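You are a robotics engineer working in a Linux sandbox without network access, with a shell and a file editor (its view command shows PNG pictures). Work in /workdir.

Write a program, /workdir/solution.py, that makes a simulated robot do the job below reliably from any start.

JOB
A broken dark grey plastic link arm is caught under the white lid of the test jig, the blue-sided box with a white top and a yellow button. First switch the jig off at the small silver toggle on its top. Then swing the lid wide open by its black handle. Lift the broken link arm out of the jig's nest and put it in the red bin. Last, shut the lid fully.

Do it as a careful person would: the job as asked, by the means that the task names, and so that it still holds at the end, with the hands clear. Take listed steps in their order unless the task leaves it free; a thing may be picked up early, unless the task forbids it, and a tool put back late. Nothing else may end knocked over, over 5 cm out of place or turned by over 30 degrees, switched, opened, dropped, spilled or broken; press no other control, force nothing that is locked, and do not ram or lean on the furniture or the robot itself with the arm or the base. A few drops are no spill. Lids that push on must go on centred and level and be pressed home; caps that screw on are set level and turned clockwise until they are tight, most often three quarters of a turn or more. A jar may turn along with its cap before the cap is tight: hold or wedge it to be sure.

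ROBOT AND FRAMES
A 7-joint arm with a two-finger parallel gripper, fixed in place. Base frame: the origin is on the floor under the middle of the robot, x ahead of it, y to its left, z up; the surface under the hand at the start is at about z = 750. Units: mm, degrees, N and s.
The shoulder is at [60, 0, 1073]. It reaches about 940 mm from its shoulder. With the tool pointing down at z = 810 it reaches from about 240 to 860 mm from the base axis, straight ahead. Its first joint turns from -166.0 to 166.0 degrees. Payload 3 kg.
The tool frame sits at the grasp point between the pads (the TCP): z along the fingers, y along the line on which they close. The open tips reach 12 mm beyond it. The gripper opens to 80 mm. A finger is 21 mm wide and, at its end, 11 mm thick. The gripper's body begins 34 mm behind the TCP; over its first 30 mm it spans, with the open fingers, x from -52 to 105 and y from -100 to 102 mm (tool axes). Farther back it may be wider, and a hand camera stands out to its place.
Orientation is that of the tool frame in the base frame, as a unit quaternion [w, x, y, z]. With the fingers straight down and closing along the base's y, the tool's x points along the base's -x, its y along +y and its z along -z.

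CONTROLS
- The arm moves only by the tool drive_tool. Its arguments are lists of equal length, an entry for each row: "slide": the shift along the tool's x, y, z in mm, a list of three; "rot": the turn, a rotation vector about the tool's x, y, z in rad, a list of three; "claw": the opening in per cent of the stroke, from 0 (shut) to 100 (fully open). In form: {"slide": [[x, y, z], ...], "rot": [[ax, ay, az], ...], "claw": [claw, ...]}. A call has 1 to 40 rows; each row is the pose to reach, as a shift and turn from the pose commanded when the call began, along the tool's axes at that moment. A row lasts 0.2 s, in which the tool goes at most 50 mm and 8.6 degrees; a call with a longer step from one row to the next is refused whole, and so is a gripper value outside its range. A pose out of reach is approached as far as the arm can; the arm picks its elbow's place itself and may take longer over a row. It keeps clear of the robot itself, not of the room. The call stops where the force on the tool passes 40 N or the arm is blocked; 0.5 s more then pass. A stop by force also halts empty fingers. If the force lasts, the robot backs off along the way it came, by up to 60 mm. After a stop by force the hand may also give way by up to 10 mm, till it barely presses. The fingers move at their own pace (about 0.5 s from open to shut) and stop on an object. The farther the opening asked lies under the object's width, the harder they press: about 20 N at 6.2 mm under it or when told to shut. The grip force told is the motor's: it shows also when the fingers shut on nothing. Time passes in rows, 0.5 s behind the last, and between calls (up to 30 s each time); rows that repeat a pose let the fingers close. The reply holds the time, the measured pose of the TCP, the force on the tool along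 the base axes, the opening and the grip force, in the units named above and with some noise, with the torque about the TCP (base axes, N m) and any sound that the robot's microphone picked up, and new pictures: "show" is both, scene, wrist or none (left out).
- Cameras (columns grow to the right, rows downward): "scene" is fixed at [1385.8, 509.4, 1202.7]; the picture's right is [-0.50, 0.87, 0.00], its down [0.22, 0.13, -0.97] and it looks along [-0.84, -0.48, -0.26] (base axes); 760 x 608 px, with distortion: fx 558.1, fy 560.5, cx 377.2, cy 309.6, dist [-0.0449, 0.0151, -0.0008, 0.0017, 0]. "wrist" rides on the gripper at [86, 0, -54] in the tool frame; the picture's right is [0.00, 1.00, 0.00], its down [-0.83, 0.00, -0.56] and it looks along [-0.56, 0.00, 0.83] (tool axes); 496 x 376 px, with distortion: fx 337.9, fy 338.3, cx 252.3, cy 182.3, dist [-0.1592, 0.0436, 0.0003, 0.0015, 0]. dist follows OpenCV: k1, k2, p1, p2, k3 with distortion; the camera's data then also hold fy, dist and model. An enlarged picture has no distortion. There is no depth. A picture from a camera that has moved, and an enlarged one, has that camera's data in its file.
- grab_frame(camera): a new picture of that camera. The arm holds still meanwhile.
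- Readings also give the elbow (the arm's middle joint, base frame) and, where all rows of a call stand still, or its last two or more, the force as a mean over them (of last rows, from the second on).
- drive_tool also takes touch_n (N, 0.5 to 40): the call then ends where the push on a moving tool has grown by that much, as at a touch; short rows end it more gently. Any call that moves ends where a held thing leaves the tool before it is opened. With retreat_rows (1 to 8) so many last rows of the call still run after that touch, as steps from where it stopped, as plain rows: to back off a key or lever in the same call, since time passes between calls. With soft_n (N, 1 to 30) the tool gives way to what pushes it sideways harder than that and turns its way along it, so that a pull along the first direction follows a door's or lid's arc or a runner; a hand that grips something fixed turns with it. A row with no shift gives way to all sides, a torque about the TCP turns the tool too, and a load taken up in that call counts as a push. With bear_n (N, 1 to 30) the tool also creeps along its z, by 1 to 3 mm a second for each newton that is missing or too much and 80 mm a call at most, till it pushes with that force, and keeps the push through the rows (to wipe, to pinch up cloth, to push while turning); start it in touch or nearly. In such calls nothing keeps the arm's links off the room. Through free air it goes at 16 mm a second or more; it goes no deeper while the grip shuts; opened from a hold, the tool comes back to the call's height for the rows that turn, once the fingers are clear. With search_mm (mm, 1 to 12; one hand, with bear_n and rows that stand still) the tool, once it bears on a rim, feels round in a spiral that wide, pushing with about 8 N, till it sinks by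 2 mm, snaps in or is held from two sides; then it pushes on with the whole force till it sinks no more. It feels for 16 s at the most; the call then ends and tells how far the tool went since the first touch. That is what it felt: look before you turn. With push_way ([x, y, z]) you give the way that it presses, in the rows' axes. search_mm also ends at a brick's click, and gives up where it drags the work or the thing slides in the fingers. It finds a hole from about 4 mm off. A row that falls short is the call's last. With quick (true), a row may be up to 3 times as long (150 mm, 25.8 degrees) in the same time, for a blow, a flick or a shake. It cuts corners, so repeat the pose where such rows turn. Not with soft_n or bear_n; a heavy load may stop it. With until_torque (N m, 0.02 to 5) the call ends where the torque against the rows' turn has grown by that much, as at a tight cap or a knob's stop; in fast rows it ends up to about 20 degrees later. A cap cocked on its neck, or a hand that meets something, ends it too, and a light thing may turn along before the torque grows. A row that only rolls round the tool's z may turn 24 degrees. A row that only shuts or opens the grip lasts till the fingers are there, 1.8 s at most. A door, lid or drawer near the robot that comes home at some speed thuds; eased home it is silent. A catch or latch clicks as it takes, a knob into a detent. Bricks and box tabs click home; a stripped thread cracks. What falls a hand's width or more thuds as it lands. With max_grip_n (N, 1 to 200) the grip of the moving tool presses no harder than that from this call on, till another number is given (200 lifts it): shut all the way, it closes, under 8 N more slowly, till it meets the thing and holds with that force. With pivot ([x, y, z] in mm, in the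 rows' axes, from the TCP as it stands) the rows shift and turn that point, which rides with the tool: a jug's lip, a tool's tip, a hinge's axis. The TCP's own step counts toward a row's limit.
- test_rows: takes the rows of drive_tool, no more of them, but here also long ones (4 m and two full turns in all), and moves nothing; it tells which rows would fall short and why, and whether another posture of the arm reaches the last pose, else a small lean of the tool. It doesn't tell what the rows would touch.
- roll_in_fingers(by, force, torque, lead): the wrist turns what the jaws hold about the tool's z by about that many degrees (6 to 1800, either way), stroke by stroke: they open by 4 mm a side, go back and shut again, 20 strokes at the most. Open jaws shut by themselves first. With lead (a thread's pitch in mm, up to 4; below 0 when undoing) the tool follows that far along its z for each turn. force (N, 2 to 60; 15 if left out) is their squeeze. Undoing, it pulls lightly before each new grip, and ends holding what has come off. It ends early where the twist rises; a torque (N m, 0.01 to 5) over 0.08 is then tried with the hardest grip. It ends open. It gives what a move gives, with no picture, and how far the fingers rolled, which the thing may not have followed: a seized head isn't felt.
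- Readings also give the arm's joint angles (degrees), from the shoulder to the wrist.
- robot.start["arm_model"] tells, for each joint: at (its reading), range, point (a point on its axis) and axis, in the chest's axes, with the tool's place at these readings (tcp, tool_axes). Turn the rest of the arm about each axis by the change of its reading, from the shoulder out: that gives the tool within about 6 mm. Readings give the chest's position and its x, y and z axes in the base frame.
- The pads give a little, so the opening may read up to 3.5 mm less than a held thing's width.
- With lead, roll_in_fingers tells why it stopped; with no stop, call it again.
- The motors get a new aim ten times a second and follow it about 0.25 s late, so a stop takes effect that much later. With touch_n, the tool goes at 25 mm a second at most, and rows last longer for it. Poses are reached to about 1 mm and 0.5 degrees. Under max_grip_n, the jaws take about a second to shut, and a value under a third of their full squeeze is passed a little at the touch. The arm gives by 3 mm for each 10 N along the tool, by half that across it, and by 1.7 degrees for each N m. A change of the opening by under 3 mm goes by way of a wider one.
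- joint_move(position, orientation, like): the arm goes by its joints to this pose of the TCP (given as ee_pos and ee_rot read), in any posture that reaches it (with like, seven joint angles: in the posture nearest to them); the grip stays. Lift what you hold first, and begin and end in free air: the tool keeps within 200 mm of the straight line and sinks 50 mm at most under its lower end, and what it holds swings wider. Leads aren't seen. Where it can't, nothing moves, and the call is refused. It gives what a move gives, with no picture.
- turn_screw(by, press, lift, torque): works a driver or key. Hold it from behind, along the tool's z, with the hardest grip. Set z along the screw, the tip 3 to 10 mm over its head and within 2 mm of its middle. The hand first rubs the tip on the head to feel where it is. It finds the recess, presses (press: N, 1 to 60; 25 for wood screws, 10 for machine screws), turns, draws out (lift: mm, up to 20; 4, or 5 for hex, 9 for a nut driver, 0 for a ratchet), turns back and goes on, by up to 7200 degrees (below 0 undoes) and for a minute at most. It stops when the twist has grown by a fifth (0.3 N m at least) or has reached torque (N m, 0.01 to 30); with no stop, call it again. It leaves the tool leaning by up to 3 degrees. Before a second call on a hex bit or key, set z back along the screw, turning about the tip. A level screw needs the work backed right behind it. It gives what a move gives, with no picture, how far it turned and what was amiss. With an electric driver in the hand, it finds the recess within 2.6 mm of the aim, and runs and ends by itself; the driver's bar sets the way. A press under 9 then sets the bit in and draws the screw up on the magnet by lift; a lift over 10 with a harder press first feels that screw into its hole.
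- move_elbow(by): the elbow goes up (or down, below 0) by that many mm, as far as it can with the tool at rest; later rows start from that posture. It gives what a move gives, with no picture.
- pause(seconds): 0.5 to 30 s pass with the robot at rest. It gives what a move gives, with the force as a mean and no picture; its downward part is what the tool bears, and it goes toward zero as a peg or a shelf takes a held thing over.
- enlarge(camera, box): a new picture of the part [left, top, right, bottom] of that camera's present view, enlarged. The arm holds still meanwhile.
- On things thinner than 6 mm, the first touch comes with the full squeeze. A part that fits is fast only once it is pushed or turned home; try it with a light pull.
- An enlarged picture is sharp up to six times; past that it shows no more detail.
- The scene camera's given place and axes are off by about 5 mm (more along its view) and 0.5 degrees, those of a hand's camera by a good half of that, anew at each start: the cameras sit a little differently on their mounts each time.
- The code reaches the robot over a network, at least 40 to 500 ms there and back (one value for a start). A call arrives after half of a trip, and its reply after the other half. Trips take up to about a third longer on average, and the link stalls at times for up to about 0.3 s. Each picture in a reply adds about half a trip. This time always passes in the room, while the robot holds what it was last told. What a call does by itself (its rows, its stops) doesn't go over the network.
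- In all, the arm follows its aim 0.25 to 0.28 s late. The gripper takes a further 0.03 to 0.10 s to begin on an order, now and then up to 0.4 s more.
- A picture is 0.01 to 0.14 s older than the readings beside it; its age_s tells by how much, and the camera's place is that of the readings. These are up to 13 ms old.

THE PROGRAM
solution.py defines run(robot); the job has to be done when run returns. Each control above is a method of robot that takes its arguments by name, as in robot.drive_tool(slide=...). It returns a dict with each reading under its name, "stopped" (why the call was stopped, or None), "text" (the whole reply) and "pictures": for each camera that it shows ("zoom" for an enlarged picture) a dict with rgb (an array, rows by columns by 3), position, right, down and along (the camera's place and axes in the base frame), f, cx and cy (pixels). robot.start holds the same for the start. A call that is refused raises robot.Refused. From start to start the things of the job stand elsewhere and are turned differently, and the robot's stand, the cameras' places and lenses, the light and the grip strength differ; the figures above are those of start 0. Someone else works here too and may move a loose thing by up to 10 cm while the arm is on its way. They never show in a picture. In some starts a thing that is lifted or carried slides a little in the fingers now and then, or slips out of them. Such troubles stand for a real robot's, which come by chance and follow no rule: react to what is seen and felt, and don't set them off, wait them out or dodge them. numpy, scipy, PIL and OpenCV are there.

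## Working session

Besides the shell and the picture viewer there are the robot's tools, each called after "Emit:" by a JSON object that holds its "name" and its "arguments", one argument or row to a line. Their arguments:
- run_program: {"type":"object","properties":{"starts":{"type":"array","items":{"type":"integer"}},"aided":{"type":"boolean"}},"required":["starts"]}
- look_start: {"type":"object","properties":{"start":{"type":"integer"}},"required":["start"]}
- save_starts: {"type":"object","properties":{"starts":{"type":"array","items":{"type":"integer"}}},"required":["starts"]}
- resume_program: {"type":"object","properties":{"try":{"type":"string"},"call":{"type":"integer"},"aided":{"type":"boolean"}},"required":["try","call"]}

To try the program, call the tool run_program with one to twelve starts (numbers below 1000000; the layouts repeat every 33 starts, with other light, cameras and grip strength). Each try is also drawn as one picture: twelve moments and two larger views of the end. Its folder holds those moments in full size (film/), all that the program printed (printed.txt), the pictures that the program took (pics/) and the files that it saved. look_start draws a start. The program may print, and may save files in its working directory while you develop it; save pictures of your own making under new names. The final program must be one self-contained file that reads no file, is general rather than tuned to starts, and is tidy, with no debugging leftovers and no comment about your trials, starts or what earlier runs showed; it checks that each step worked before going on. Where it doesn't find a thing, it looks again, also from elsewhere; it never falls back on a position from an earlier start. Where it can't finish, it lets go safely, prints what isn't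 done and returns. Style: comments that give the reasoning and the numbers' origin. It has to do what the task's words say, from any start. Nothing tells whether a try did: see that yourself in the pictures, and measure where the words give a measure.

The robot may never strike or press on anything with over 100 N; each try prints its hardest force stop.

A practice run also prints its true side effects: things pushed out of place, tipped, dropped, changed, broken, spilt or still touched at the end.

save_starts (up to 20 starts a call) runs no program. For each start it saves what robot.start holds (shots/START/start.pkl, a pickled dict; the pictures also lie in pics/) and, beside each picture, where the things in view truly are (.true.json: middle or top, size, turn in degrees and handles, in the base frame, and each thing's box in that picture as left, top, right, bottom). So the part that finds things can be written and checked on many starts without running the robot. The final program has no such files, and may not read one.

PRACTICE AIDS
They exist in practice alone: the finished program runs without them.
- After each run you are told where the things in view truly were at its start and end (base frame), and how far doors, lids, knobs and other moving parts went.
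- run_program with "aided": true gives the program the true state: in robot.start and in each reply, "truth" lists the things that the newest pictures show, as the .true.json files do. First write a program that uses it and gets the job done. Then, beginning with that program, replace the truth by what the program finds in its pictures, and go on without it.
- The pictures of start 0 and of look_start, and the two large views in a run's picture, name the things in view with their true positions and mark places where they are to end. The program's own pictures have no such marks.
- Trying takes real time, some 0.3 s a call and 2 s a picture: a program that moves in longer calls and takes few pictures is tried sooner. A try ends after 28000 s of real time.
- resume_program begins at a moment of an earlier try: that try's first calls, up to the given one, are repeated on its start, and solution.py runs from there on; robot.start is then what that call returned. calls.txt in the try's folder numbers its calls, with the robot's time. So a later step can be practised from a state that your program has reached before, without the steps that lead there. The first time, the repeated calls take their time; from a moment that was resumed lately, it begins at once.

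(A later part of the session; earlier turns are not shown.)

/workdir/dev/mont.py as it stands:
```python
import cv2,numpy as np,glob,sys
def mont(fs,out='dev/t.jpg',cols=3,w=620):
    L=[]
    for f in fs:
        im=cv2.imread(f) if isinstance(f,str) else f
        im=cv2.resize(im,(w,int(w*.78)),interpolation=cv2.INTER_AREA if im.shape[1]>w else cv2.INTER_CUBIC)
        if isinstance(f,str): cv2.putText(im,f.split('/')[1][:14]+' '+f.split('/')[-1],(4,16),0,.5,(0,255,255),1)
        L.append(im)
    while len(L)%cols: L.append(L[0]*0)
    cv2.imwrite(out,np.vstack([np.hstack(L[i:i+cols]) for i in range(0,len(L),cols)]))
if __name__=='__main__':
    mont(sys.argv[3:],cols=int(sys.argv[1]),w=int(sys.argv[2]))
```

View /workdir/dev/t22.jpg

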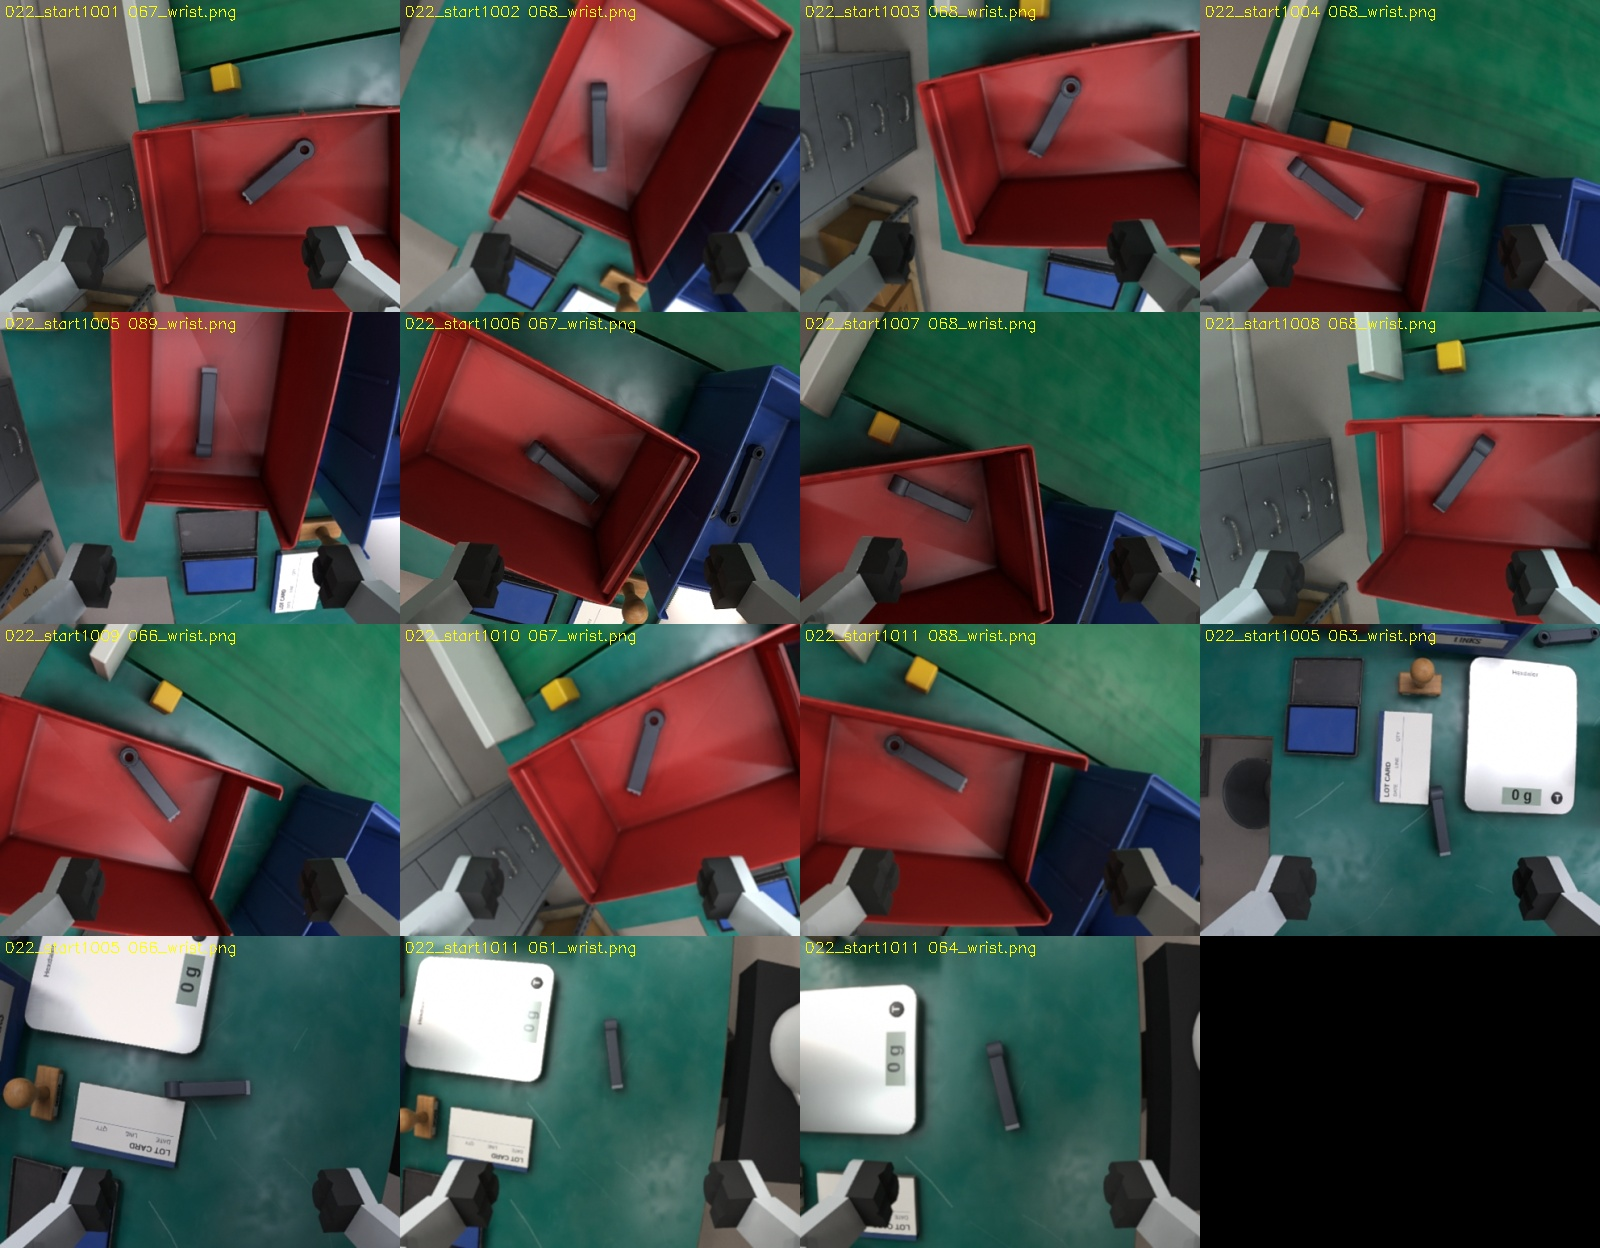

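Emit:
{"name": "run_program", "arguments": {
  "starts": [1012,1013,1014,1015,1016,1017,1018,1019,1020,1021,1022]
}}

```text
start 1012: the program ran to its end; ended at 163 s after 67 calls; force stops 0; side effects: none; picture: runs/023_start1012/film.png
truly, at the start (base frame, mm): pad tester switch middle [594.0, -578.0, 799.0], turned to 22.0 degrees (shut -22.0, open 22.0); tester lid middle [610.0, -475.0, 814.0], turned to 11.8 degrees (shut 0.0, open 105.0); broken link arm middle [593.0, -470.0, 793.0], turned 0.0 degrees; reject bin middle [840.0, 353.0, 812.0], turned 38.0 degrees; empty pulp tray middle [565.0, -230.0, 801.0], turned -88.0 degrees; check scale tare button middle [499.0, -30.0, 769.0], slid to -0.0 (shut 0.0, open 2.0)
truly, at the end (base frame, mm): pad tester switch middle [582.0, -578.0, 799.0], turned to -22.0 degrees (shut -22.0, open 22.0); tester lid middle [608.0, -475.0, 801.0], turned to -0.0 degrees (shut 0.0, open 105.0); broken link arm middle [841.0, 398.0, 762.0], turned 173.0 degrees; reject bin middle [840.0, 352.0, 813.0], turned 38.0 degrees; test button middle [530.0, -578.0, 794.0], slid to -0.0 (shut 0.0, open 4.0); wide cable end middle [607.0, -684.0, 754.0], turned 141.0 degrees; small cable end middle [644.0, -700.0, 753.0], turned 131.0 degrees; wide cable end middle [675.0, -687.0, 754.0], turned 125.0 degrees; empty pulp tray middle [565.0, -230.0, 801.0], turned -88.0 degrees; loose lead end middle [654.0, -736.0, 754.0]; speed dial middle [828.0, -485.0, 825.0], turned to 0.0 degrees (shut -120.0, open 120.0); small cable end middle [707.0, -705.0, 753.0], turned 115.0 degrees; wide cable end middle [740.0, -671.0, 754.0], turned 111.0 degrees; loose lead end middle [674.0, -744.0, 754.0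]; direction switch middle [834.0, -542.0, 824.0], turned to 22.0 degrees (shut -22.0, open 22.0); stop button middle [825.0, -428.0, 819.0], slid to -0.0 (shut 0.0, open 4.0)
truly, parts that move: pad tester switch turns from -22 (shut) to 22 (open) degrees: 22 at the start, -22 to 22 on the way, -22 at the end; tester lid turns from 0 (shut) to 105 (open) degrees: 11.8 at the start, -0 to 103.9 on the way, -0 at the end; check scale tare button slides from 0 (shut) to 2 (open) mm: -0 at the start, -0 to -0 on the way, -0 at the end; swivel collar turns from -90 (shut) to 90 (open) degrees: -0 at the start, -0 to -0 on the way, -0 at the end; lead tester switch turns from -22 (shut) to 22 (open) degrees: -22 at the start, -22 to -22 on the way, -22 at the end; test button slides from 0 (shut) to 4 (open) mm: -0 at the start, -0 to -0 on the way, -0 at the end; speed dial turns from -120 (shut) to 120 (open) degrees: 0 at the start, 0 to 0 on the way, 0 at the end; stop button slides from 0 (shut) to 4 (open) mm: -0 at the start, -0 to -0 on the way, -0 at the end
Done: the jig is off, the link is in the red bin and the lid is shut.

start 1013: the program ran to its end; ended at 189 s after 67 calls; force stops 0; side effects: none; picture: runs/023_start1013/film.png
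truly, at the start (base frame, mm): pad tester switch middle [594.0, -578.0, 799.0], turned to 22.0 degrees (shut -22.0, open 22.0); tester lid middle [610.0, -475.0, 814.0], turned to 11.8 degrees (shut 0.0, open 105.0); broken link arm middle [593.0, -470.0, 793.0], turned 0.0 degrees; reject bin middle [819.0, 374.0, 812.0], turned 20.0 degrees; check scale tare button middle [499.0, -30.0, 769.0], slid to -0.0 (shut 0.0, open 2.0); check scale middle [585.0, 25.0, 759.0], turned -90.0 degrees
truly, at the end (base frame, mm): pad tester switch middle [582.0, -578.0, 799.0], turned to -22.0 degrees (shut -22.0, open 22.0); tester lid middle [608.0, -475.0, 801.0], turned to -0.0 degrees (shut 0.0, open 105.0); reject bin middle [819.0, 374.0, 813.0], turned 20.0 degrees; test button middle [530.0, -578.0, 794.0], slid to -0.0 (shut 0.0, open 4.0); wide cable end middle [607.0, -684.0, 754.0], turned 141.0 degrees; small cable end middle [644.0, -700.0, 753.0], turned 131.0 degrees; wide cable end middle [675.0, -687.0, 754.0], turned 125.0 degrees; empty pulp tray middle [565.0, -230.0, 801.0], turned -88.0 degrees; loose lead end middle [654.0, -736.0, 754.0]; speed dial middle [828.0, -485.0, 825.0], turned to 0.0 degrees (shut -120.0, open 120.0); small cable end middle [707.0, -705.0, 753.0], turned 115.0 degrees; wide cable end middle [740.0, -671.0, 754.0], turned 111.0 degrees; direction switch middle [834.0, -542.0, 824.0], turned to 22.0 degrees (shut -22.0, open 22.0); loose lead end middle [674.0, -744.0, 754.0]; stop button middle [825.0, -428.0, 819.0], slid to -0.0 (shut 0.0, open 4.0); emergency stop knob middle [845.0, -608.0, 840.0], slid to 0.0 (shut 0.0, open 8.0)
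truly, parts that move: pad tester switch turns from -22 (shut) to 22 (open) degrees: 22 at the start, -22 to 22 on the way, -22 at the end; tester lid turns from 0 (shut) to 105 (open) degrees: 11.8 at the start, -0 to 103 on the way, -0 at the end; check scale tare button slides from 0 (shut) to 2 (open) mm: -0 at the start, -0 to -0 on the way, -0 at the end; swivel collar turns from -90 (shut) to 90 (open) degrees: -0 at the start, -0 to -0 on the way, -0 at the end; lead tester switch turns from -22 (shut) to 22 (open) degrees: -22 at the start, -22 to -22 on the way, -22 at the end; test button slides from 0 (shut) to 4 (open) mm: -0 at the start, -0 to -0 on the way, -0 at the end; speed dial turns from -120 (shut) to 120 (open) degrees: 0 at the start, 0 to 0 on the way, 0 at the end; stop button slides from 0 (shut) to 4 (open) mm: -0 at the start, -0 to -0 on the way, -0 at the end
Done: the jig is off, the link is in the red bin and the lid is shut.

start 1014: the program ran to its end; ended at 178 s after 67 calls; force stops 0; side effects: none; picture: runs/023_start1014/film.png
truly, at the start (base frame, mm): pad tester switch middle [594.0, -628.0, 799.0], turned to 22.0 degrees (shut -22.0, open 22.0); tester lid middle [610.0, -525.0, 814.0], turned to 11.8 degrees (shut 0.0, open 105.0); broken link arm middle [593.0, -520.0, 793.0], turned 0.0 degrees; reject bin middle [815.0, 382.0, 812.0], turned -179.0 degrees
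truly, at the end (base frame, mm): pad tester switch middle [582.0, -628.0, 799.0], turned to -22.0 degrees (shut -22.0, open 22.0); tester lid middle [608.0, -525.0, 801.0], turned to -0.0 degrees (shut 0.0, open 105.0); broken link arm middle [821.0, 371.0, 762.0], turned -115.0 degrees; reject bin middle [813.0, 384.0, 813.0], turned -177.0 degrees; test button middle [530.0, -628.0, 794.0], slid to -0.0 (shut 0.0, open 4.0); wide cable end middle [607.0, -734.0, 754.0], turned 141.0 degrees; small cable end middle [644.0, -750.0, 753.0], turned 131.0 degrees; wide cable end middle [675.0, -737.0, 754.0], turned 125.0 degrees; empty pulp tray middle [565.0, -280.0, 801.0], turned -88.0 degrees; loose lead end middle [655.0, -786.0, 754.0]; speed dial middle [828.0, -535.0, 825.0], turned to 0.0 degrees (shut -120.0, open 120.0); small cable end middle [707.0, -755.0, 753.0], turned 115.0 degrees; wide cable end middle [740.0, -721.0, 754.0], turned 111.0 degrees; direction switch middle [834.0, -592.0, 824.0], turned to 22.0 degrees (shut -22.0, open 22.0); loose lead end middle [674.0, -793.0, 754.0]; stop button middle [825.0, -478.0, 819.0], slid to -0.0 (shut 0.0, open 4.0)
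truly, parts that move: pad tester switch turns from -22 (shut) to 22 (open) degrees: 22 at the start, -22 to 22 on the way, -22 at the end; tester lid turns from 0 (shut) to 105 (open) degrees: 11.8 at the start, -0 to 100.1 on the way, -0 at the end; check scale tare button slides from 0 (shut) to 2 (open) mm: -0 at the start, -0 to -0 on the way, -0 at the end; swivel collar turns from -90 (shut) to 90 (open) degrees: -0 at the start, -0 to -0 on the way, -0 at the end; speed dial turns from -120 (shut) to 120 (open) degrees: 0 at the start, 0 to 0 on the way, 0 at the end; stop button slides from 0 (shut) to 4 (open) mm: -0 at the start, -0 to -0 on the way, -0 at the end; direction switch turns from -22 (shut) to 22 (open) degrees: 22 at the start, 22 to 22 on the way, 22 at the end; start button slides from 0 (shut) to 4 (open) mm: -0 at the start, -0 to -0 on the way, -0 at the end
Done: the jig is off, the link is in the red bin and the lid is shut.

start 1015: the program ran to its end; ended at 173 s after 67 calls; force stops 0; side effects: none; picture: runs/023_start1015/film.png
truly, at the start (base frame, mm): tester lid middle [610.0, -475.0, 814.0], turned to 11.8 degrees (shut 0.0, open 105.0); broken link arm middle [593.0, -470.0, 793.0], turned 0.0 degrees; reject bin middle [842.0, 347.0, 812.0], turned -147.0 degrees; check scale tare button middle [499.0, -30.0, 769.0], slid to -0.0 (shut 0.0, open 2.0)
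truly, at the end (base frame, mm): pad tester switch middle [582.0, -578.0, 799.0], turned to -22.0 degrees (shut -22.0, open 22.0); tester lid middle [608.0, -475.0, 801.0], turned to -0.0 degrees (shut 0.0, open 105.0); broken link arm middle [838.0, 400.0, 762.0], turned 169.0 degrees; reject bin middle [841.0, 346.0, 813.0], turned -147.0 degrees; test button middle [530.0, -578.0, 794.0], slid to -0.0 (shut 0.0, open 4.0); wide cable end middle [607.0, -684.0, 754.0], turned 141.0 degrees; small cable end middle [644.0, -700.0, 753.0], turned 131.0 degrees; empty pulp tray middle [565.0, -230.0, 801.0], turned -88.0 degrees; wide cable end middle [675.0, -687.0, 754.0], turned 125.0 degrees; loose lead end middle [654.0, -736.0, 754.0]; speed dial middle [828.0, -485.0, 825.0], turned to 0.0 degrees (shut -120.0, open 120.0); small cable end middle [707.0, -705.0, 753.0], turned 115.0 degrees; wide cable end middle [740.0, -671.0, 754.0], turned 111.0 degrees; direction switch middle [834.0, -542.0, 824.0], turned to 22.0 degrees (shut -22.0, open 22.0); loose lead end middle [674.0, -744.0, 754.0]; stop button middle [825.0, -428.0, 819.0], slid to -0.0 (shut 0.0, open 4.0)
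truly, parts that move: tester lid turns from 0 (shut) to 105 (open) degrees: 11.8 at the start, -0 to 103.1 on the way, -0 at the end; check scale tare button slides from 0 (shut) to 2 (open) mm: -0 at the start, -0 to -0 on the way, -0 at the end; pad tester switch turns from -22 (shut) to 22 (open) degrees: 22 at the start, -22 to 22 on the way, -22 at the end; swivel collar turns from -90 (shut) to 90 (open) degrees: -0 at the start, -0 to -0 on the way, -0 at the end; lead tester switch turns from -22 (shut) to 22 (open) degrees: -22 at the start, -22 to -22 on the way, -22 at the end; test button slides from 0 (shut) to 4 (open) mm: -0 at the start, -0 to -0 on the way, -0 at the end; speed dial turns from -120 (shut) to 120 (open) degrees: 0 at the start, 0 to 0 on the way, 0 at the end; stop button slides from 0 (shut) to 4 (open) mm: -0 at the start, -0 to -0 on the way, -0 at the end
Done: the jig is off, the link is in the red bin and the lid is shut.

start 1016: the program ran to its end; ended at 167 s after 68 calls; force stops 0; side effects: none; picture: runs/023_start1016/film.png
truly, at the start (base frame, mm): tester lid middle [610.0, -425.0, 814.0], turned to 11.8 degrees (shut 0.0, open 105.0); broken link arm middle [593.0, -420.0, 793.0], turned 0.0 degrees; reject bin middle [834.0, 382.0, 812.0], turned -2.0 degrees; check scale tare button middle [499.0, 20.0, 769.0], slid to -0.0 (shut 0.0, open 2.0); check scale middle [585.0, 75.0, 759.0], turned -90.0 degrees; lot card block middle [545.0, 248.0, 756.0], turned 0.0 degrees
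truly, at the end (base frame, mm): pad tester switch middle [582.0, -528.0, 799.0], turned to -22.0 degrees (shut -22.0, open 22.0); tester lid middle [608.0, -425.0, 801.0], turned to -0.0 degrees (shut 0.0, open 105.0); broken link arm middle [849.0, 371.0, 762.0], turned -93.0 degrees; reject bin middle [834.0, 382.0, 813.0], turned -2.0 degrees; test button middle [530.0, -528.0, 794.0], slid to -0.0 (shut 0.0, open 4.0); wide cable end middle [607.0, -634.0, 754.0], turned 141.0 degrees; small cable end middle [644.0, -650.0, 753.0], turned 131.0 degrees; wide cable end middle [675.0, -637.0, 754.0], turned 125.0 degrees; empty pulp tray middle [565.0, -180.0, 801.0], turned -88.0 degrees; loose lead end middle [654.0, -686.0, 754.0]; speed dial middle [828.0, -435.0, 825.0], turned to 0.0 degrees (shut -120.0, open 120.0); small cable end middle [707.0, -655.0, 753.0], turned 115.0 degrees; wide cable end middle [740.0, -621.0, 754.0], turned 111.0 degrees; direction switch middle [834.0, -492.0, 824.0], turned to 22.0 degrees (shut -22.0, open 22.0); loose lead end middle [674.0, -694.0, 754.0]; stop button middle [825.0, -378.0, 819.0], slid to -0.0 (shut 0.0, open 4.0)
truly, parts that move: tester lid turns from 0 (shut) to 105 (open) degrees: 11.8 at the start, -0 to 104.2 on the way, -0 at the end; check scale tare button slides from 0 (shut) to 2 (open) mm: -0 at the start, -0 to -0 on the way, -0 at the end; pad tester switch turns from -22 (shut) to 22 (open) degrees: 22 at the start, -22 to 22 on the way, -22 at the end; swivel collar turns from -90 (shut) to 90 (open) degrees: -0 at the start, -0 to -0 on the way, -0 at the end; start button slides from 0 (shut) to 4 (open) mm: -0 at the start, -0 to -0 on the way, -0 at the end; test button slides from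 0 (shut) to 4 (open) mm: -0 at the start, -0 to -0 on the way, -0 at the end; speed dial turns from -120 (shut) to 120 (open) degrees: 0 at the start, 0 to 0 on the way, 0 at the end; stop button slides from 0 (shut) to 4 (open) mm: -0 at the start, -0 to -0 on the way, -0 at the end
Done: the jig is off, the link is in the red bin and the lid is shut.

start 1017: the program ran to its end; ended at 164 s after 67 calls; force stops 0; side effects: none; picture: runs/023_start1017/film.png
truly, at the start (base frame, mm): pad tester switch middle [594.0, -478.0, 799.0], turned to 22.0 degrees (shut -22.0, open 22.0); tester lid middle [610.0, -375.0, 814.0], turned to 11.8 degrees (shut 0.0, open 105.0); broken link arm middle [593.0, -370.0, 793.0], turned 0.0 degrees; reject bin middle [801.0, 439.0, 812.0], turned -11.0 degrees; empty pulp tray middle [565.0, -130.0, 801.0], turned -88.0 degrees; check scale tare button middle [499.0, 70.0, 769.0], slid to -0.0 (shut 0.0, open 2.0)
truly, at the end (base frame, mm): pad tester switch middle [582.0, -478.0, 799.0], turned to -22.0 degrees (shut -22.0, open 22.0); tester lid middle [608.0, -375.0, 801.0], turned to -0.0 degrees (shut 0.0, open 105.0); broken link arm middle [824.0, 467.0, 762.0], turned 165.0 degrees; reject bin middle [801.0, 439.0, 813.0], turned -11.0 degrees; test button middle [530.0, -478.0, 794.0], slid to -0.0 (shut 0.0, open 4.0); wide cable end middle [607.0, -584.0, 754.0], turned 141.0 degrees; small cable end middle [644.0, -600.0, 753.0], turned 131.0 degrees; wide cable end middle [675.0, -587.0, 754.0], turned 125.0 degrees; empty pulp tray middle [565.0, -130.0, 801.0], turned -88.0 degrees; loose lead end middle [655.0, -636.0, 754.0]; speed dial middle [828.0, -385.0, 825.0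], turned to 0.0 degrees (shut -120.0, open 120.0); small cable end middle [707.0, -605.0, 753.0], turned 115.0 degrees; wide cable end middle [740.0, -571.0, 754.0], turned 111.0 degrees; direction switch middle [834.0, -442.0, 824.0], turned to 22.0 degrees (shut -22.0, open 22.0); loose lead end middle [674.0, -643.0, 754.0]; stop button middle [825.0, -328.0, 819.0], slid to -0.0 (shut 0.0, open 4.0)
truly, parts that move: pad tester switch turns from -22 (shut) to 22 (open) degrees: 22 at the start, -22 to 22 on the way, -22 at the end; tester lid turns from 0 (shut) to 105 (open) degrees: 11.8 at the start, -0 to 105 on the way, -0 at the end; check scale tare button slides from 0 (shut) to 2 (open) mm: -0 at the start, -0 to -0 on the way, -0 at the end; test button slides from 0 (shut) to 4 (open) mm: -0 at the start, -0 to -0 on the way, -0 at the end; swivel collar turns from -90 (shut) to 90 (open) degrees: -0 at the start, -0 to -0 on the way, -0 at the end; start button slides from 0 (shut) to 4 (open) mm: -0 at the start, -0 to -0 on the way, -0 at the end; stop button slides from 0 (shut) to 4 (open) mm: -0 at the start, -0 to -0 on the way, -0 at the end; speed dial turns from -120 (shut) to 120 (open) degrees: 0 at the start, 0 to 0 on the way, 0 at the end
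Done: the jig is off, the link is in the red bin and the lid is shut.

start 1018: the program ran to its end; ended at 177 s after 67 calls; force stops 0; side effects: none; picture: runs/023_start1018/film.png
truly, at the start (base frame, mm): pad tester switch middle [594.0, -578.0, 799.0], turned to 22.0 degrees (shut -22.0, open 22.0); tester lid middle [610.0, -475.0, 814.0], turned to 11.8 degrees (shut 0.0, open 105.0); broken link arm middle [593.0, -470.0, 793.0], turned 0.0 degrees; reject bin middle [823.0, 441.0, 812.0], turned -4.0 degrees; empty pulp tray middle [565.0, -230.0, 801.0], turned -88.0 degrees; check scale tare button middle [499.0, -30.0, 769.0], slid to -0.0 (shut 0.0, open 2.0)
truly, at the end (base frame, mm): pad tester switch middle [582.0, -578.0, 799.0], turned to -22.0 degrees (shut -22.0, open 22.0); tester lid middle [608.0, -475.0, 801.0], turned to -0.0 degrees (shut 0.0, open 105.0); broken link arm middle [853.0, 415.0, 763.0], turned -118.0 degrees; reject bin middle [823.0, 441.0, 813.0], turned -4.0 degrees; test button middle [530.0, -578.0, 794.0], slid to -0.0 (shut 0.0, open 4.0); wide cable end middle [607.0, -684.0, 754.0], turned 141.0 degrees; small cable end middle [644.0, -700.0, 753.0], turned 131.0 degrees; wide cable end middle [675.0, -687.0, 754.0], turned 125.0 degrees; empty pulp tray middle [565.0, -230.0, 801.0], turned -88.0 degrees; loose lead end middle [654.0, -736.0, 754.0]; speed dial middle [828.0, -485.0, 825.0], turned to 0.0 degrees (shut -120.0, open 120.0); small cable end middle [707.0, -705.0, 753.0], turned 115.0 degrees; wide cable end middle [740.0, -671.0, 754.0], turned 111.0 degrees; direction switch middle [834.0, -542.0, 824.0], turned to 22.0 degrees (shut -22.0, open 22.0); loose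 lead end middle [674.0, -744.0, 754.0]; stop button middle [825.0, -428.0, 819.0], slid to -0.0 (shut 0.0, open 4.0)
truly, parts that move: pad tester switch turns from -22 (shut) to 22 (open) degrees: 22 at the start, -22 to 22 on the way, -22 at the end; tester lid turns from 0 (shut) to 105 (open) degrees: 11.8 at the start, -0 to 103.3 on the way, -0 at the end; check scale tare button slides from 0 (shut) to 2 (open) mm: -0 at the start, -0 to -0 on the way, -0 at the end; swivel collar turns from -90 (shut) to 90 (open) degrees: -0 at the start, -0 to -0 on the way, -0 at the end; test button slides from 0 (shut) to 4 (open) mm: -0 at the start, -0 to -0 on the way, -0 at the end; speed dial turns from -120 (shut) to 120 (open) degrees: 0 at the start, 0 to 0 on the way, 0 at the end; stop button slides from 0 (shut) to 4 (open) mm: -0 at the start, -0 to -0 on the way, -0 at the end; direction switch turns from -22 (shut) to 22 (open) degrees: 22 at the start, 22 to 22 on the way, 22 at the end
Done: the jig is off, the link is in the red bin and the lid is shut.

start 1019: the program ran to its end; ended at 171 s after 68 calls; force stops 0; side effects: none; picture: runs/023_start1019/film.png
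truly, at the start (base frame, mm): pad tester switch middle [594.0, -578.0, 799.0], turned to 22.0 degrees (shut -22.0, open 22.0); tester lid middle [610.0, -475.0, 814.0], turned to 11.8 degrees (shut 0.0, open 105.0); broken link arm middle [593.0, -470.0, 793.0], turned 0.0 degrees; reject bin middle [803.0, 397.0, 812.0], turned -179.0 degrees; check scale tare button middle [499.0, -30.0, 769.0], slid to -0.0 (shut 0.0, open 2.0); empty pulp tray middle [565.0, -230.0, 801.0], turned -88.0 degrees; check scale middle [585.0, 25.0, 759.0], turned -90.0 degrees; swivel collar middle [845.0, -53.0, 894.0], turned to -0.0 degrees (shut -90.0, open 90.0)
truly, at the end (base frame, mm): pad tester switch middle [582.0, -578.0, 799.0], turned to -22.0 degrees (shut -22.0, open 22.0); tester lid middle [608.0, -475.0, 801.0], turned to -0.0 degrees (shut 0.0, open 105.0); reject bin middle [803.0, 397.0, 813.0], turned -179.0 degrees; test button middle [530.0, -578.0, 794.0], slid to -0.0 (shut 0.0, open 4.0); wide cable end middle [607.0, -684.0, 754.0], turned 141.0 degrees; small cable end middle [644.0, -700.0, 753.0], turned 131.0 degrees; empty pulp tray middle [565.0, -230.0, 801.0], turned -88.0 degrees; wide cable end middle [675.0, -687.0, 754.0], turned 125.0 degrees; loose lead end middle [654.0, -736.0, 754.0]; speed dial middle [828.0, -485.0, 825.0], turned to 0.0 degrees (shut -120.0, open 120.0); small cable end middle [707.0, -705.0, 753.0], turned 115.0 degrees; wide cable end middle [740.0, -671.0, 754.0], turned 111.0 degrees; direction switch middle [834.0, -542.0, 824.0], turned to 22.0 degrees (shut -22.0, open 22.0); loose lead end middle [674.0, -744.0, 754.0]; stop button middle [825.0, -428.0, 819.0], slid to -0.0 (shut 0.0, open 4.0); start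 button middle [825.0, -382.0, 819.0], slid to -0.0 (shut 0.0, open 4.0)
truly, parts that move: pad tester switch turns from -22 (shut) to 22 (open) degrees: 22 at the start, -22 to 22 on the way, -22 at the end; tester lid turns from 0 (shut) to 105 (open) degrees: 11.8 at the start, -0 to 102.6 on the way, -0 at the end; check scale tare button slides from 0 (shut) to 2 (open) mm: -0 at the start, -0 to -0 on the way, -0 at the end; swivel collar turns from -90 (shut) to 90 (open) degrees: -0 at the start, -0 to -0 on the way, -0 at the end; lead tester switch turns from -22 (shut) to 22 (open) degrees: -22 at the start, -22 to -22 on the way, -22 at the end; test button slides from 0 (shut) to 4 (open) mm: -0 at the start, -0 to -0 on the way, -0 at the end; speed dial turns from -120 (shut) to 120 (open) degrees: 0 at the start, 0 to 0 on the way, 0 at the end; stop button slides from 0 (shut) to 4 (open) mm: -0 at the start, -0 to -0 on the way, -0 at the end
Done: the jig is off, the link is in the red bin and the lid is shut.

start 1020: the program ran to its end; ended at 173 s after 70 calls; force stops 0; side effects: none; picture: runs/023_start1020/film.png
truly, at the start (base frame, mm): pad tester switch middle [594.0, -478.0, 799.0], turned to 22.0 degrees (shut -22.0, open 22.0); tester lid middle [610.0, -375.0, 814.0], turned to 11.8 degrees (shut 0.0, open 105.0); broken link arm middle [593.0, -370.0, 793.0], turned 0.0 degrees; reject bin middle [788.0, 459.0, 812.0], turned -6.0 degrees; empty pulp tray middle [565.0, -130.0, 801.0], turned -88.0 degrees; check scale tare button middle [499.0, 70.0, 769.0], slid to -0.0 (shut 0.0, open 2.0); swivel collar middle [845.0, 47.0, 894.0], turned to -0.0 degrees (shut -90.0, open 90.0); check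 scale middle [585.0, 125.0, 759.0], turned -90.0 degrees; link arm middle [745.0, 50.0, 758.0], turned -78.0 degrees; short usb lead middle [704.0, -112.0, 752.0]; stand post middle [850.0, 45.0, 849.0], turned 110.0 degrees
truly, at the end (base frame, mm): pad tester switch middle [582.0, -478.0, 799.0], turned to -22.0 degrees (shut -22.0, open 22.0); tester lid middle [608.0, -375.0, 801.0], turned to -0.0 degrees (shut 0.0, open 105.0); reject bin middle [788.0, 459.0, 813.0], turned -6.0 degrees; test button middle [530.0, -478.0, 794.0], slid to -0.0 (shut 0.0, open 4.0); wide cable end middle [607.0, -584.0, 754.0], turned 141.0 degrees; small cable end middle [644.0, -600.0, 753.0], turned 131.0 degrees; empty pulp tray middle [565.0, -130.0, 801.0], turned -88.0 degrees; wide cable end middle [675.0, -587.0, 754.0], turned 125.0 degrees; loose lead end middle [654.0, -636.0, 754.0]; speed dial middle [828.0, -385.0, 825.0], turned to 0.0 degrees (shut -120.0, open 120.0); small cable end middle [707.0, -605.0, 753.0], turned 115.0 degrees; direction switch middle [834.0, -442.0, 824.0], turned to 22.0 degrees (shut -22.0, open 22.0); wide cable end middle [740.0, -571.0, 754.0], turned 111.0 degrees; stop button middle [825.0, -328.0, 819.0], slid to -0.0 (shut 0.0, open 4.0); loose lead end middle [674.0, -644.0, 754.0]; start button middle [825.0, -282.0, 819.0], slid to -0.0 (shut 0.0, open 4.0)
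truly, parts that move: pad tester switch turns from -22 (shut) to 22 (open) degrees: 22 at the start, -22 to 22 on the way, -22 at the end; tester lid turns from 0 (shut) to 105 (open) degrees: 11.8 at the start, -0 to 105 on the way, -0 at the end; check scale tare button slides from 0 (shut) to 2 (open) mm: -0 at the start, -0 to -0 on the way, -0 at the end; swivel collar turns from -90 (shut) to 90 (open) degrees: -0 at the start, -0 to -0 on the way, -0 at the end; test button slides from 0 (shut) to 4 (open) mm: -0 at the start, -0 to -0 on the way, -0 at the end; lead tester switch turns from -22 (shut) to 22 (open) degrees: -22 at the start, -22 to -22 on the way, -22 at the end; start button slides from 0 (shut) to 4 (open) mm: -0 at the start, -0 to -0 on the way, -0 at the end; stop button slides from 0 (shut) to 4 (open) mm: -0 at the start, -0 to -0 on the way, -0 at the end
Done: the jig is off, the link is in the red bin and the lid is shut.

start 1021: the program ran to its end; ended at 241 s after 80 calls; force stops 0; side effects: none; picture: runs/023_start1021/film.png
truly, at the start (base frame, mm): pad tester switch middle [594.0, -578.0, 799.0], turned to 22.0 degrees (shut -22.0, open 22.0); tester lid middle [610.0, -475.0, 814.0], turned to 11.8 degrees (shut 0.0, open 105.0); broken link arm middle [593.0, -470.0, 793.0], turned 0.0 degrees; reject bin middle [824.0, 391.0, 812.0], turned -176.0 degrees; empty pulp tray middle [565.0, -230.0, 801.0], turned -88.0 degrees
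truly, at the end (base frame, mm): pad tester switch middle [582.0, -578.0, 799.0], turned to -22.0 degrees (shut -22.0, open 22.0); tester lid middle [608.0, -475.0, 801.0], turned to -0.0 degrees (shut 0.0, open 105.0); broken link arm middle [854.0, 355.0, 763.0], turned -130.0 degrees; reject bin middle [822.0, 392.0, 813.0], turned -175.0 degrees; test button middle [530.0, -578.0, 794.0], slid to -0.0 (shut 0.0, open 4.0); wide cable end middle [607.0, -684.0, 754.0], turned 141.0 degrees; small cable end middle [644.0, -700.0, 753.0], turned 131.0 degrees; empty pulp tray middle [565.0, -230.0, 801.0], turned -88.0 degrees; wide cable end middle [675.0, -687.0, 754.0], turned 125.0 degrees; loose lead end middle [655.0, -736.0, 754.0]; speed dial middle [828.0, -485.0, 825.0], turned to 0.0 degrees (shut -120.0, open 120.0); small cable end middle [707.0, -705.0, 753.0], turned 115.0 degrees; wide cable end middle [740.0, -671.0, 754.0], turned 111.0 degrees; direction switch middle [834.0, -542.0, 824.0], turned to 22.0 degrees (shut -22.0, open 22.0); loose lead end middle [674.0, -743.0, 754.0]; stop button middle [825.0, -428.0, 819.0], slid to -0.0 (shut 0.0, open 4.0)
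truly, parts that move: pad tester switch turns from -22 (shut) to 22 (open) degrees: 22 at the start, -22 to 22 on the way, -22 at the end; tester lid turns from 0 (shut) to 105 (open) degrees: 11.8 at the start, -0 to 101.6 on the way, -0 at the end; check scale tare button slides from 0 (shut) to 2 (open) mm: -0 at the start, -0 to -0 on the way, -0 at the end; swivel collar turns from -90 (shut) to 90 (open) degrees: -0 at the start, -0 to -0 on the way, -0 at the end; lead tester switch turns from -22 (shut) to 22 (open) degrees: -22 at the start, -22 to -22 on the way, -22 at the end; test button slides from 0 (shut) to 4 (open) mm: -0 at the start, -0 to -0 on the way, -0 at the end; speed dial turns from -120 (shut) to 120 (open) degrees: 0 at the start, 0 to 0 on the way, 0 at the end; stop button slides from 0 (shut) to 4 (open) mm: -0 at the start, -0 to -0 on the way, -0 at the end
Done: the jig is off, the link is in the red bin and the lid is shut.

start 1022: the program ran to its end; ended at 179 s after 68 calls; force stops 0; side effects: none; picture: runs/023_start1022/film.png
truly, at the start (base frame, mm): pad tester switch middle [594.0, -578.0, 799.0], turned to 22.0 degrees (shut -22.0, open 22.0); tester lid middle [610.0, -475.0, 814.0], turned to 11.8 degrees (shut 0.0, open 105.0); broken link arm middle [593.0, -470.0, 793.0], turned 0.0 degrees; reject bin middle [818.0, 370.0, 812.0], turned 11.0 degrees
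truly, at the end (base frame, mm): pad tester switch middle [582.0, -578.0, 799.0], turned to -22.0 degrees (shut -22.0, open 22.0); tester lid middle [608.0, -475.0, 801.0], turned to -0.0 degrees (shut 0.0, open 105.0); broken link arm middle [794.0, 409.0, 763.0], turned 175.0 degrees; reject bin middle [819.0, 370.0, 813.0], turned 11.0 degrees; test button middle [530.0, -578.0, 794.0], slid to -0.0 (shut 0.0, open 4.0); wide cable end middle [607.0, -684.0, 754.0], turned 141.0 degrees; small cable end middle [644.0, -700.0, 753.0], turned 131.0 degrees; wide cable end middle [675.0, -687.0, 754.0], turned 125.0 degrees; empty pulp tray middle [565.0, -230.0, 801.0], turned -88.0 degrees; loose lead end middle [655.0, -736.0, 754.0]; speed dial middle [828.0, -485.0, 825.0], turned to 0.0 degrees (shut -120.0, open 120.0); small cable end middle [707.0, -705.0, 753.0], turned 115.0 degrees; wide cable end middle [740.0, -671.0, 754.0], turned 111.0 degrees; loose lead end middle [674.0, -743.0, 754.0]; direction switch middle [834.0, -542.0, 824.0], turned to 22.0 degrees (shut -22.0, open 22.0); stop button middle [825.0, -428.0, 819.0], slid to -0.0 (shut 0.0, open 4.0)
truly, parts that move: pad tester switch turns from -22 (shut) to 22 (open) degrees: 22 at the start, -22 to 22 on the way, -22 at the end; tester lid turns from 0 (shut) to 105 (open) degrees: 11.8 at the start, -0 to 102.4 on the way, -0 at the end; check scale tare button slides from 0 (shut) to 2 (open) mm: -0 at the start, -0 to -0 on the way, -0 at the end; swivel collar turns from -90 (shut) to 90 (open) degrees: -0 at the start, -0 to -0 on the way, -0 at the end; lead tester switch turns from -22 (shut) to 22 (open) degrees: -22 at the start, -22 to -22 on the way, -22 at the end; speed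 dial turns from -120 (shut) to 120 (open) degrees: 0 at the start, 0 to 0 on the way, 0 at the end; stop button slides from 0 (shut) to 4 (open) mm: -0 at the start, -0 to -0 on the way, -0 at the end; direction switch turns from -22 (shut) to 22 (open) degrees: 22 at the start, 22 to 22 on the way, 22 at the end
Done: the jig is off, the link is in the red bin and the lid is shut.
```

```bash
cd /workdir && for s in $(seq 1012 1022); do echo -n "$s:$(ls runs/023_start$s/pics/*.png | wc -l) "; done; python3 dev/mont.py 4 400 $(for s in $(seq 1012 1022); do ls runs/023_start$s/pics/*.png | tail -3 | head -1; done) $(ls runs/023_start1021/pics/*.png | tail -6 | head -2) $(ls runs/023_start1020/pics/*.png | tail -5 | head -2); cp dev/t.jpg dev/t23.jpg; echo; cmp solution.py dev/final.py && cmp solution.py runs/023_start1022/solution.py && echo same; cat runs/02[123]_*/printed.txt | sort | uniq -c
```

```text
1012:16 1013:16 1014:16 1015:16 1016:16 1017:16 1018:16 1019:16 1020:17 1021:18 1022:17 
same
     33 Done: the jig is off, the link is in the red bin and the lid is shut.
```

View /workdir/dev/t23.jpg

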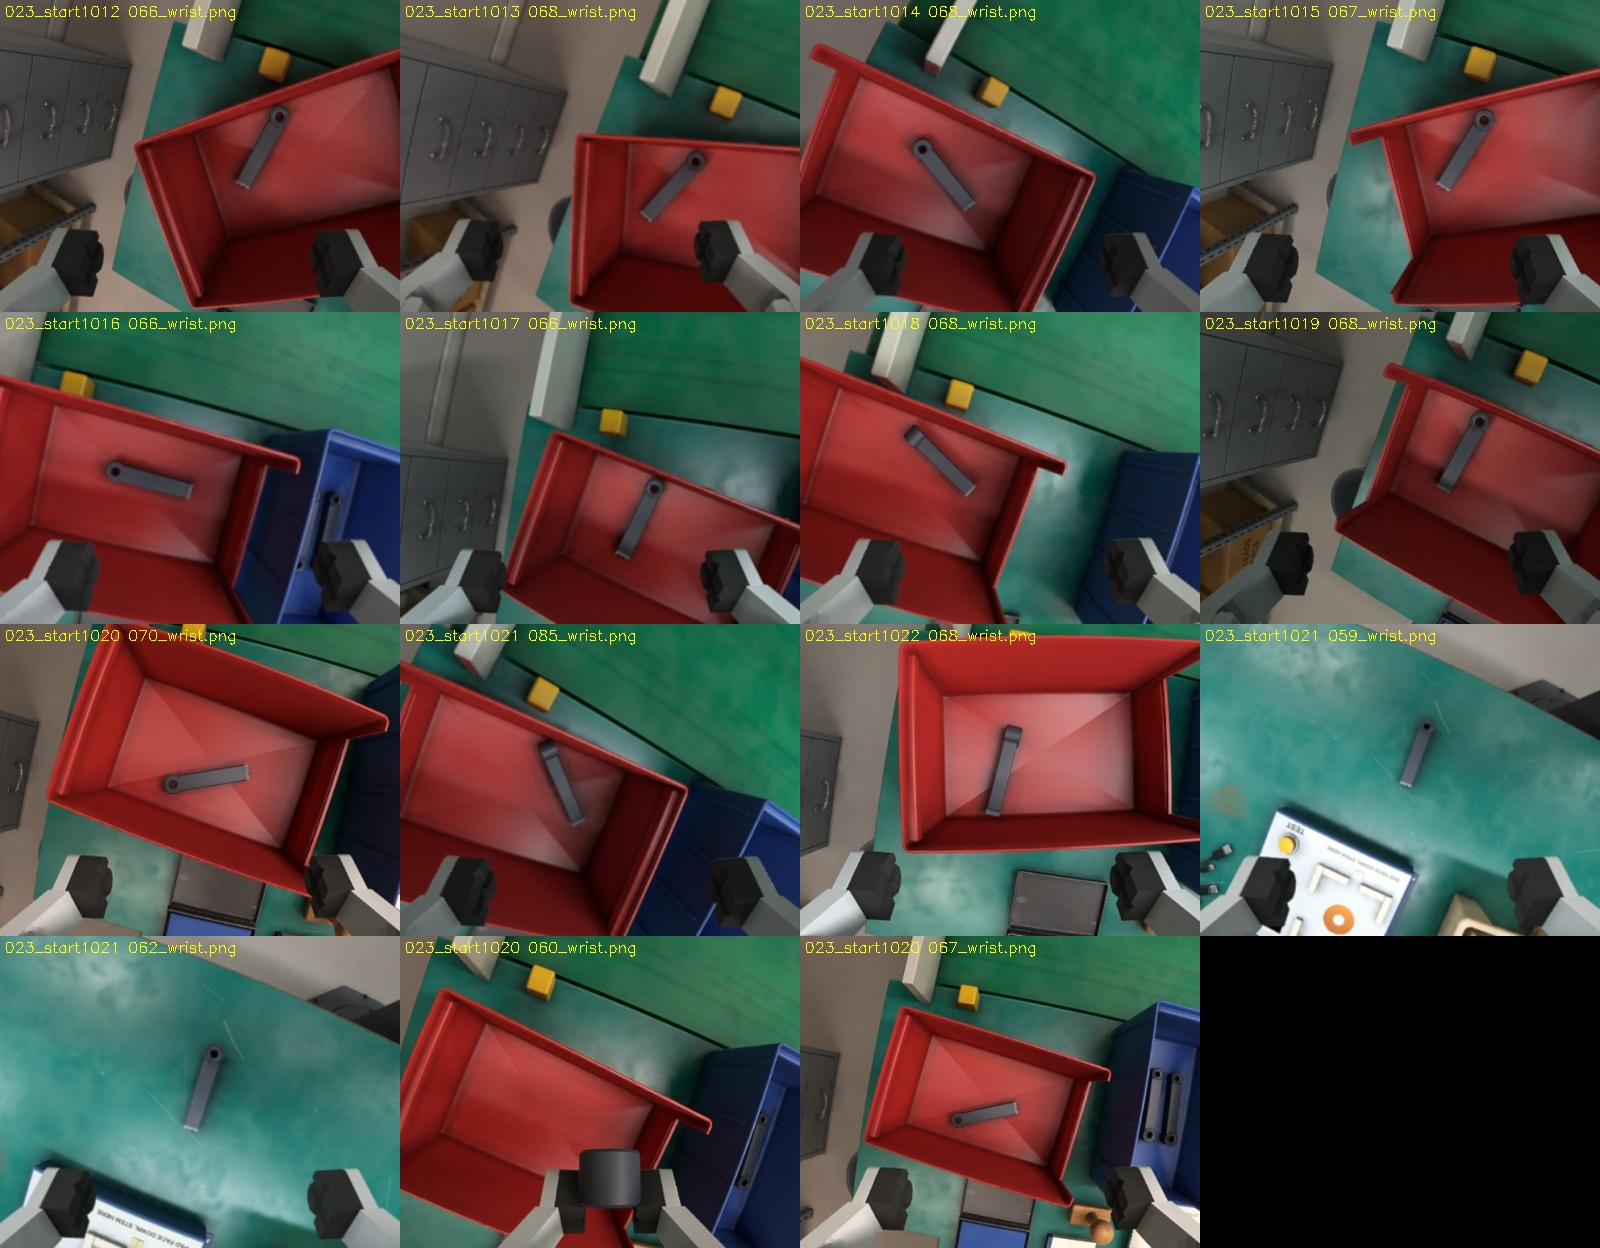

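View /workdir/runs/023_start1020/film.png

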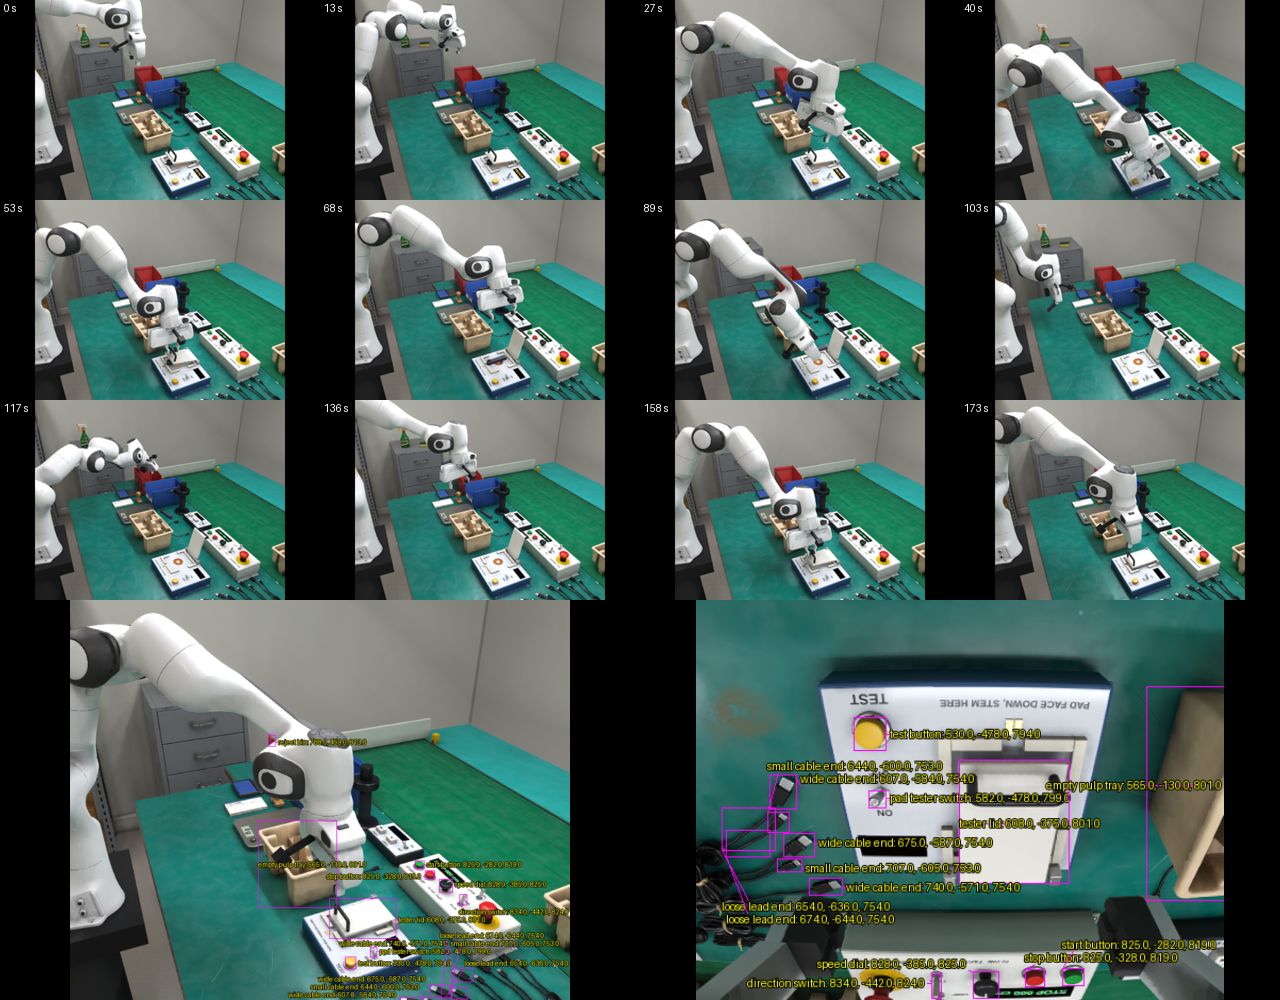

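```bash
cd /workdir && for s in 1019 1020 1022; do echo "== $s: $(ls runs/023_start$s/pics/*.png | xargs -n1 basename | tail -7 | tr '\n' ' ')"; sed -n '44,58p' runs/023_start$s/calls.txt | tr '\n' ';'; echo; done; ls runs/023_start1020; python3 dev/mont.py 3 420 $(ls runs/023_start1022/pics/*.png | tail -5 | head -3) $(ls runs/023_start1020/pics/*.png | tail -5 | head -3)
```

```text
== 1019: 031_wrist.png 042_wrist.png 043_wrist.png 060_wrist.png 068_wrist.png 073_wrist.png 089_wrist.png 
44 109.5 s grab_frame;45 112.7 s drive_tool;46 113.7 s drive_tool;47 121.0 s drive_tool;48 122.3 s drive_tool;49 124.7 s drive_tool;50 125.9 s drive_tool;51 126.0 s grab_frame;52 133.9 s drive_tool;53 134.8 s move_elbow;54 138.0 s drive_tool;55 138.2 s grab_frame;56 140.1 s drive_tool;57 143.0 s drive_tool;58 144.7 s drive_tool;
== 1020: 041_wrist.png 042_wrist.png 060_wrist.png 067_wrist.png 070_wrist.png 075_wrist.png 092_wrist.png 
44 109.8 s grab_frame;45 111.2 s drive_tool;46 116.7 s drive_tool;47 118.1 s drive_tool;48 120.2 s drive_tool;49 121.8 s drive_tool;50 121.9 s grab_frame;51 128.6 s drive_tool;52 128.7 s grab_frame;53 135.8 s drive_tool;54 136.8 s move_elbow;55 139.6 s drive_tool;56 139.7 s grab_frame;57 141.7 s drive_tool;58 144.5 s drive_tool;
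== 1022: 042_wrist.png 043_wrist.png 060_wrist.png 066_wrist.png 068_wrist.png 074_wrist.png 090_wrist.png 
44 117.1 s grab_frame;45 120.1 s drive_tool;46 121.5 s drive_tool;47 122.7 s drive_tool;48 124.7 s drive_tool;49 125.0 s grab_frame;50 131.3 s drive_tool;51 131.5 s grab_frame;52 138.7 s drive_tool;53 139.8 s move_elbow;54 143.1 s drive_tool;55 143.4 s grab_frame;56 145.6 s drive_tool;57 148.7 s drive_tool;58 151.3 s drive_tool;
calls.txt
film
film.png
pics
printed.txt
solution.py
```

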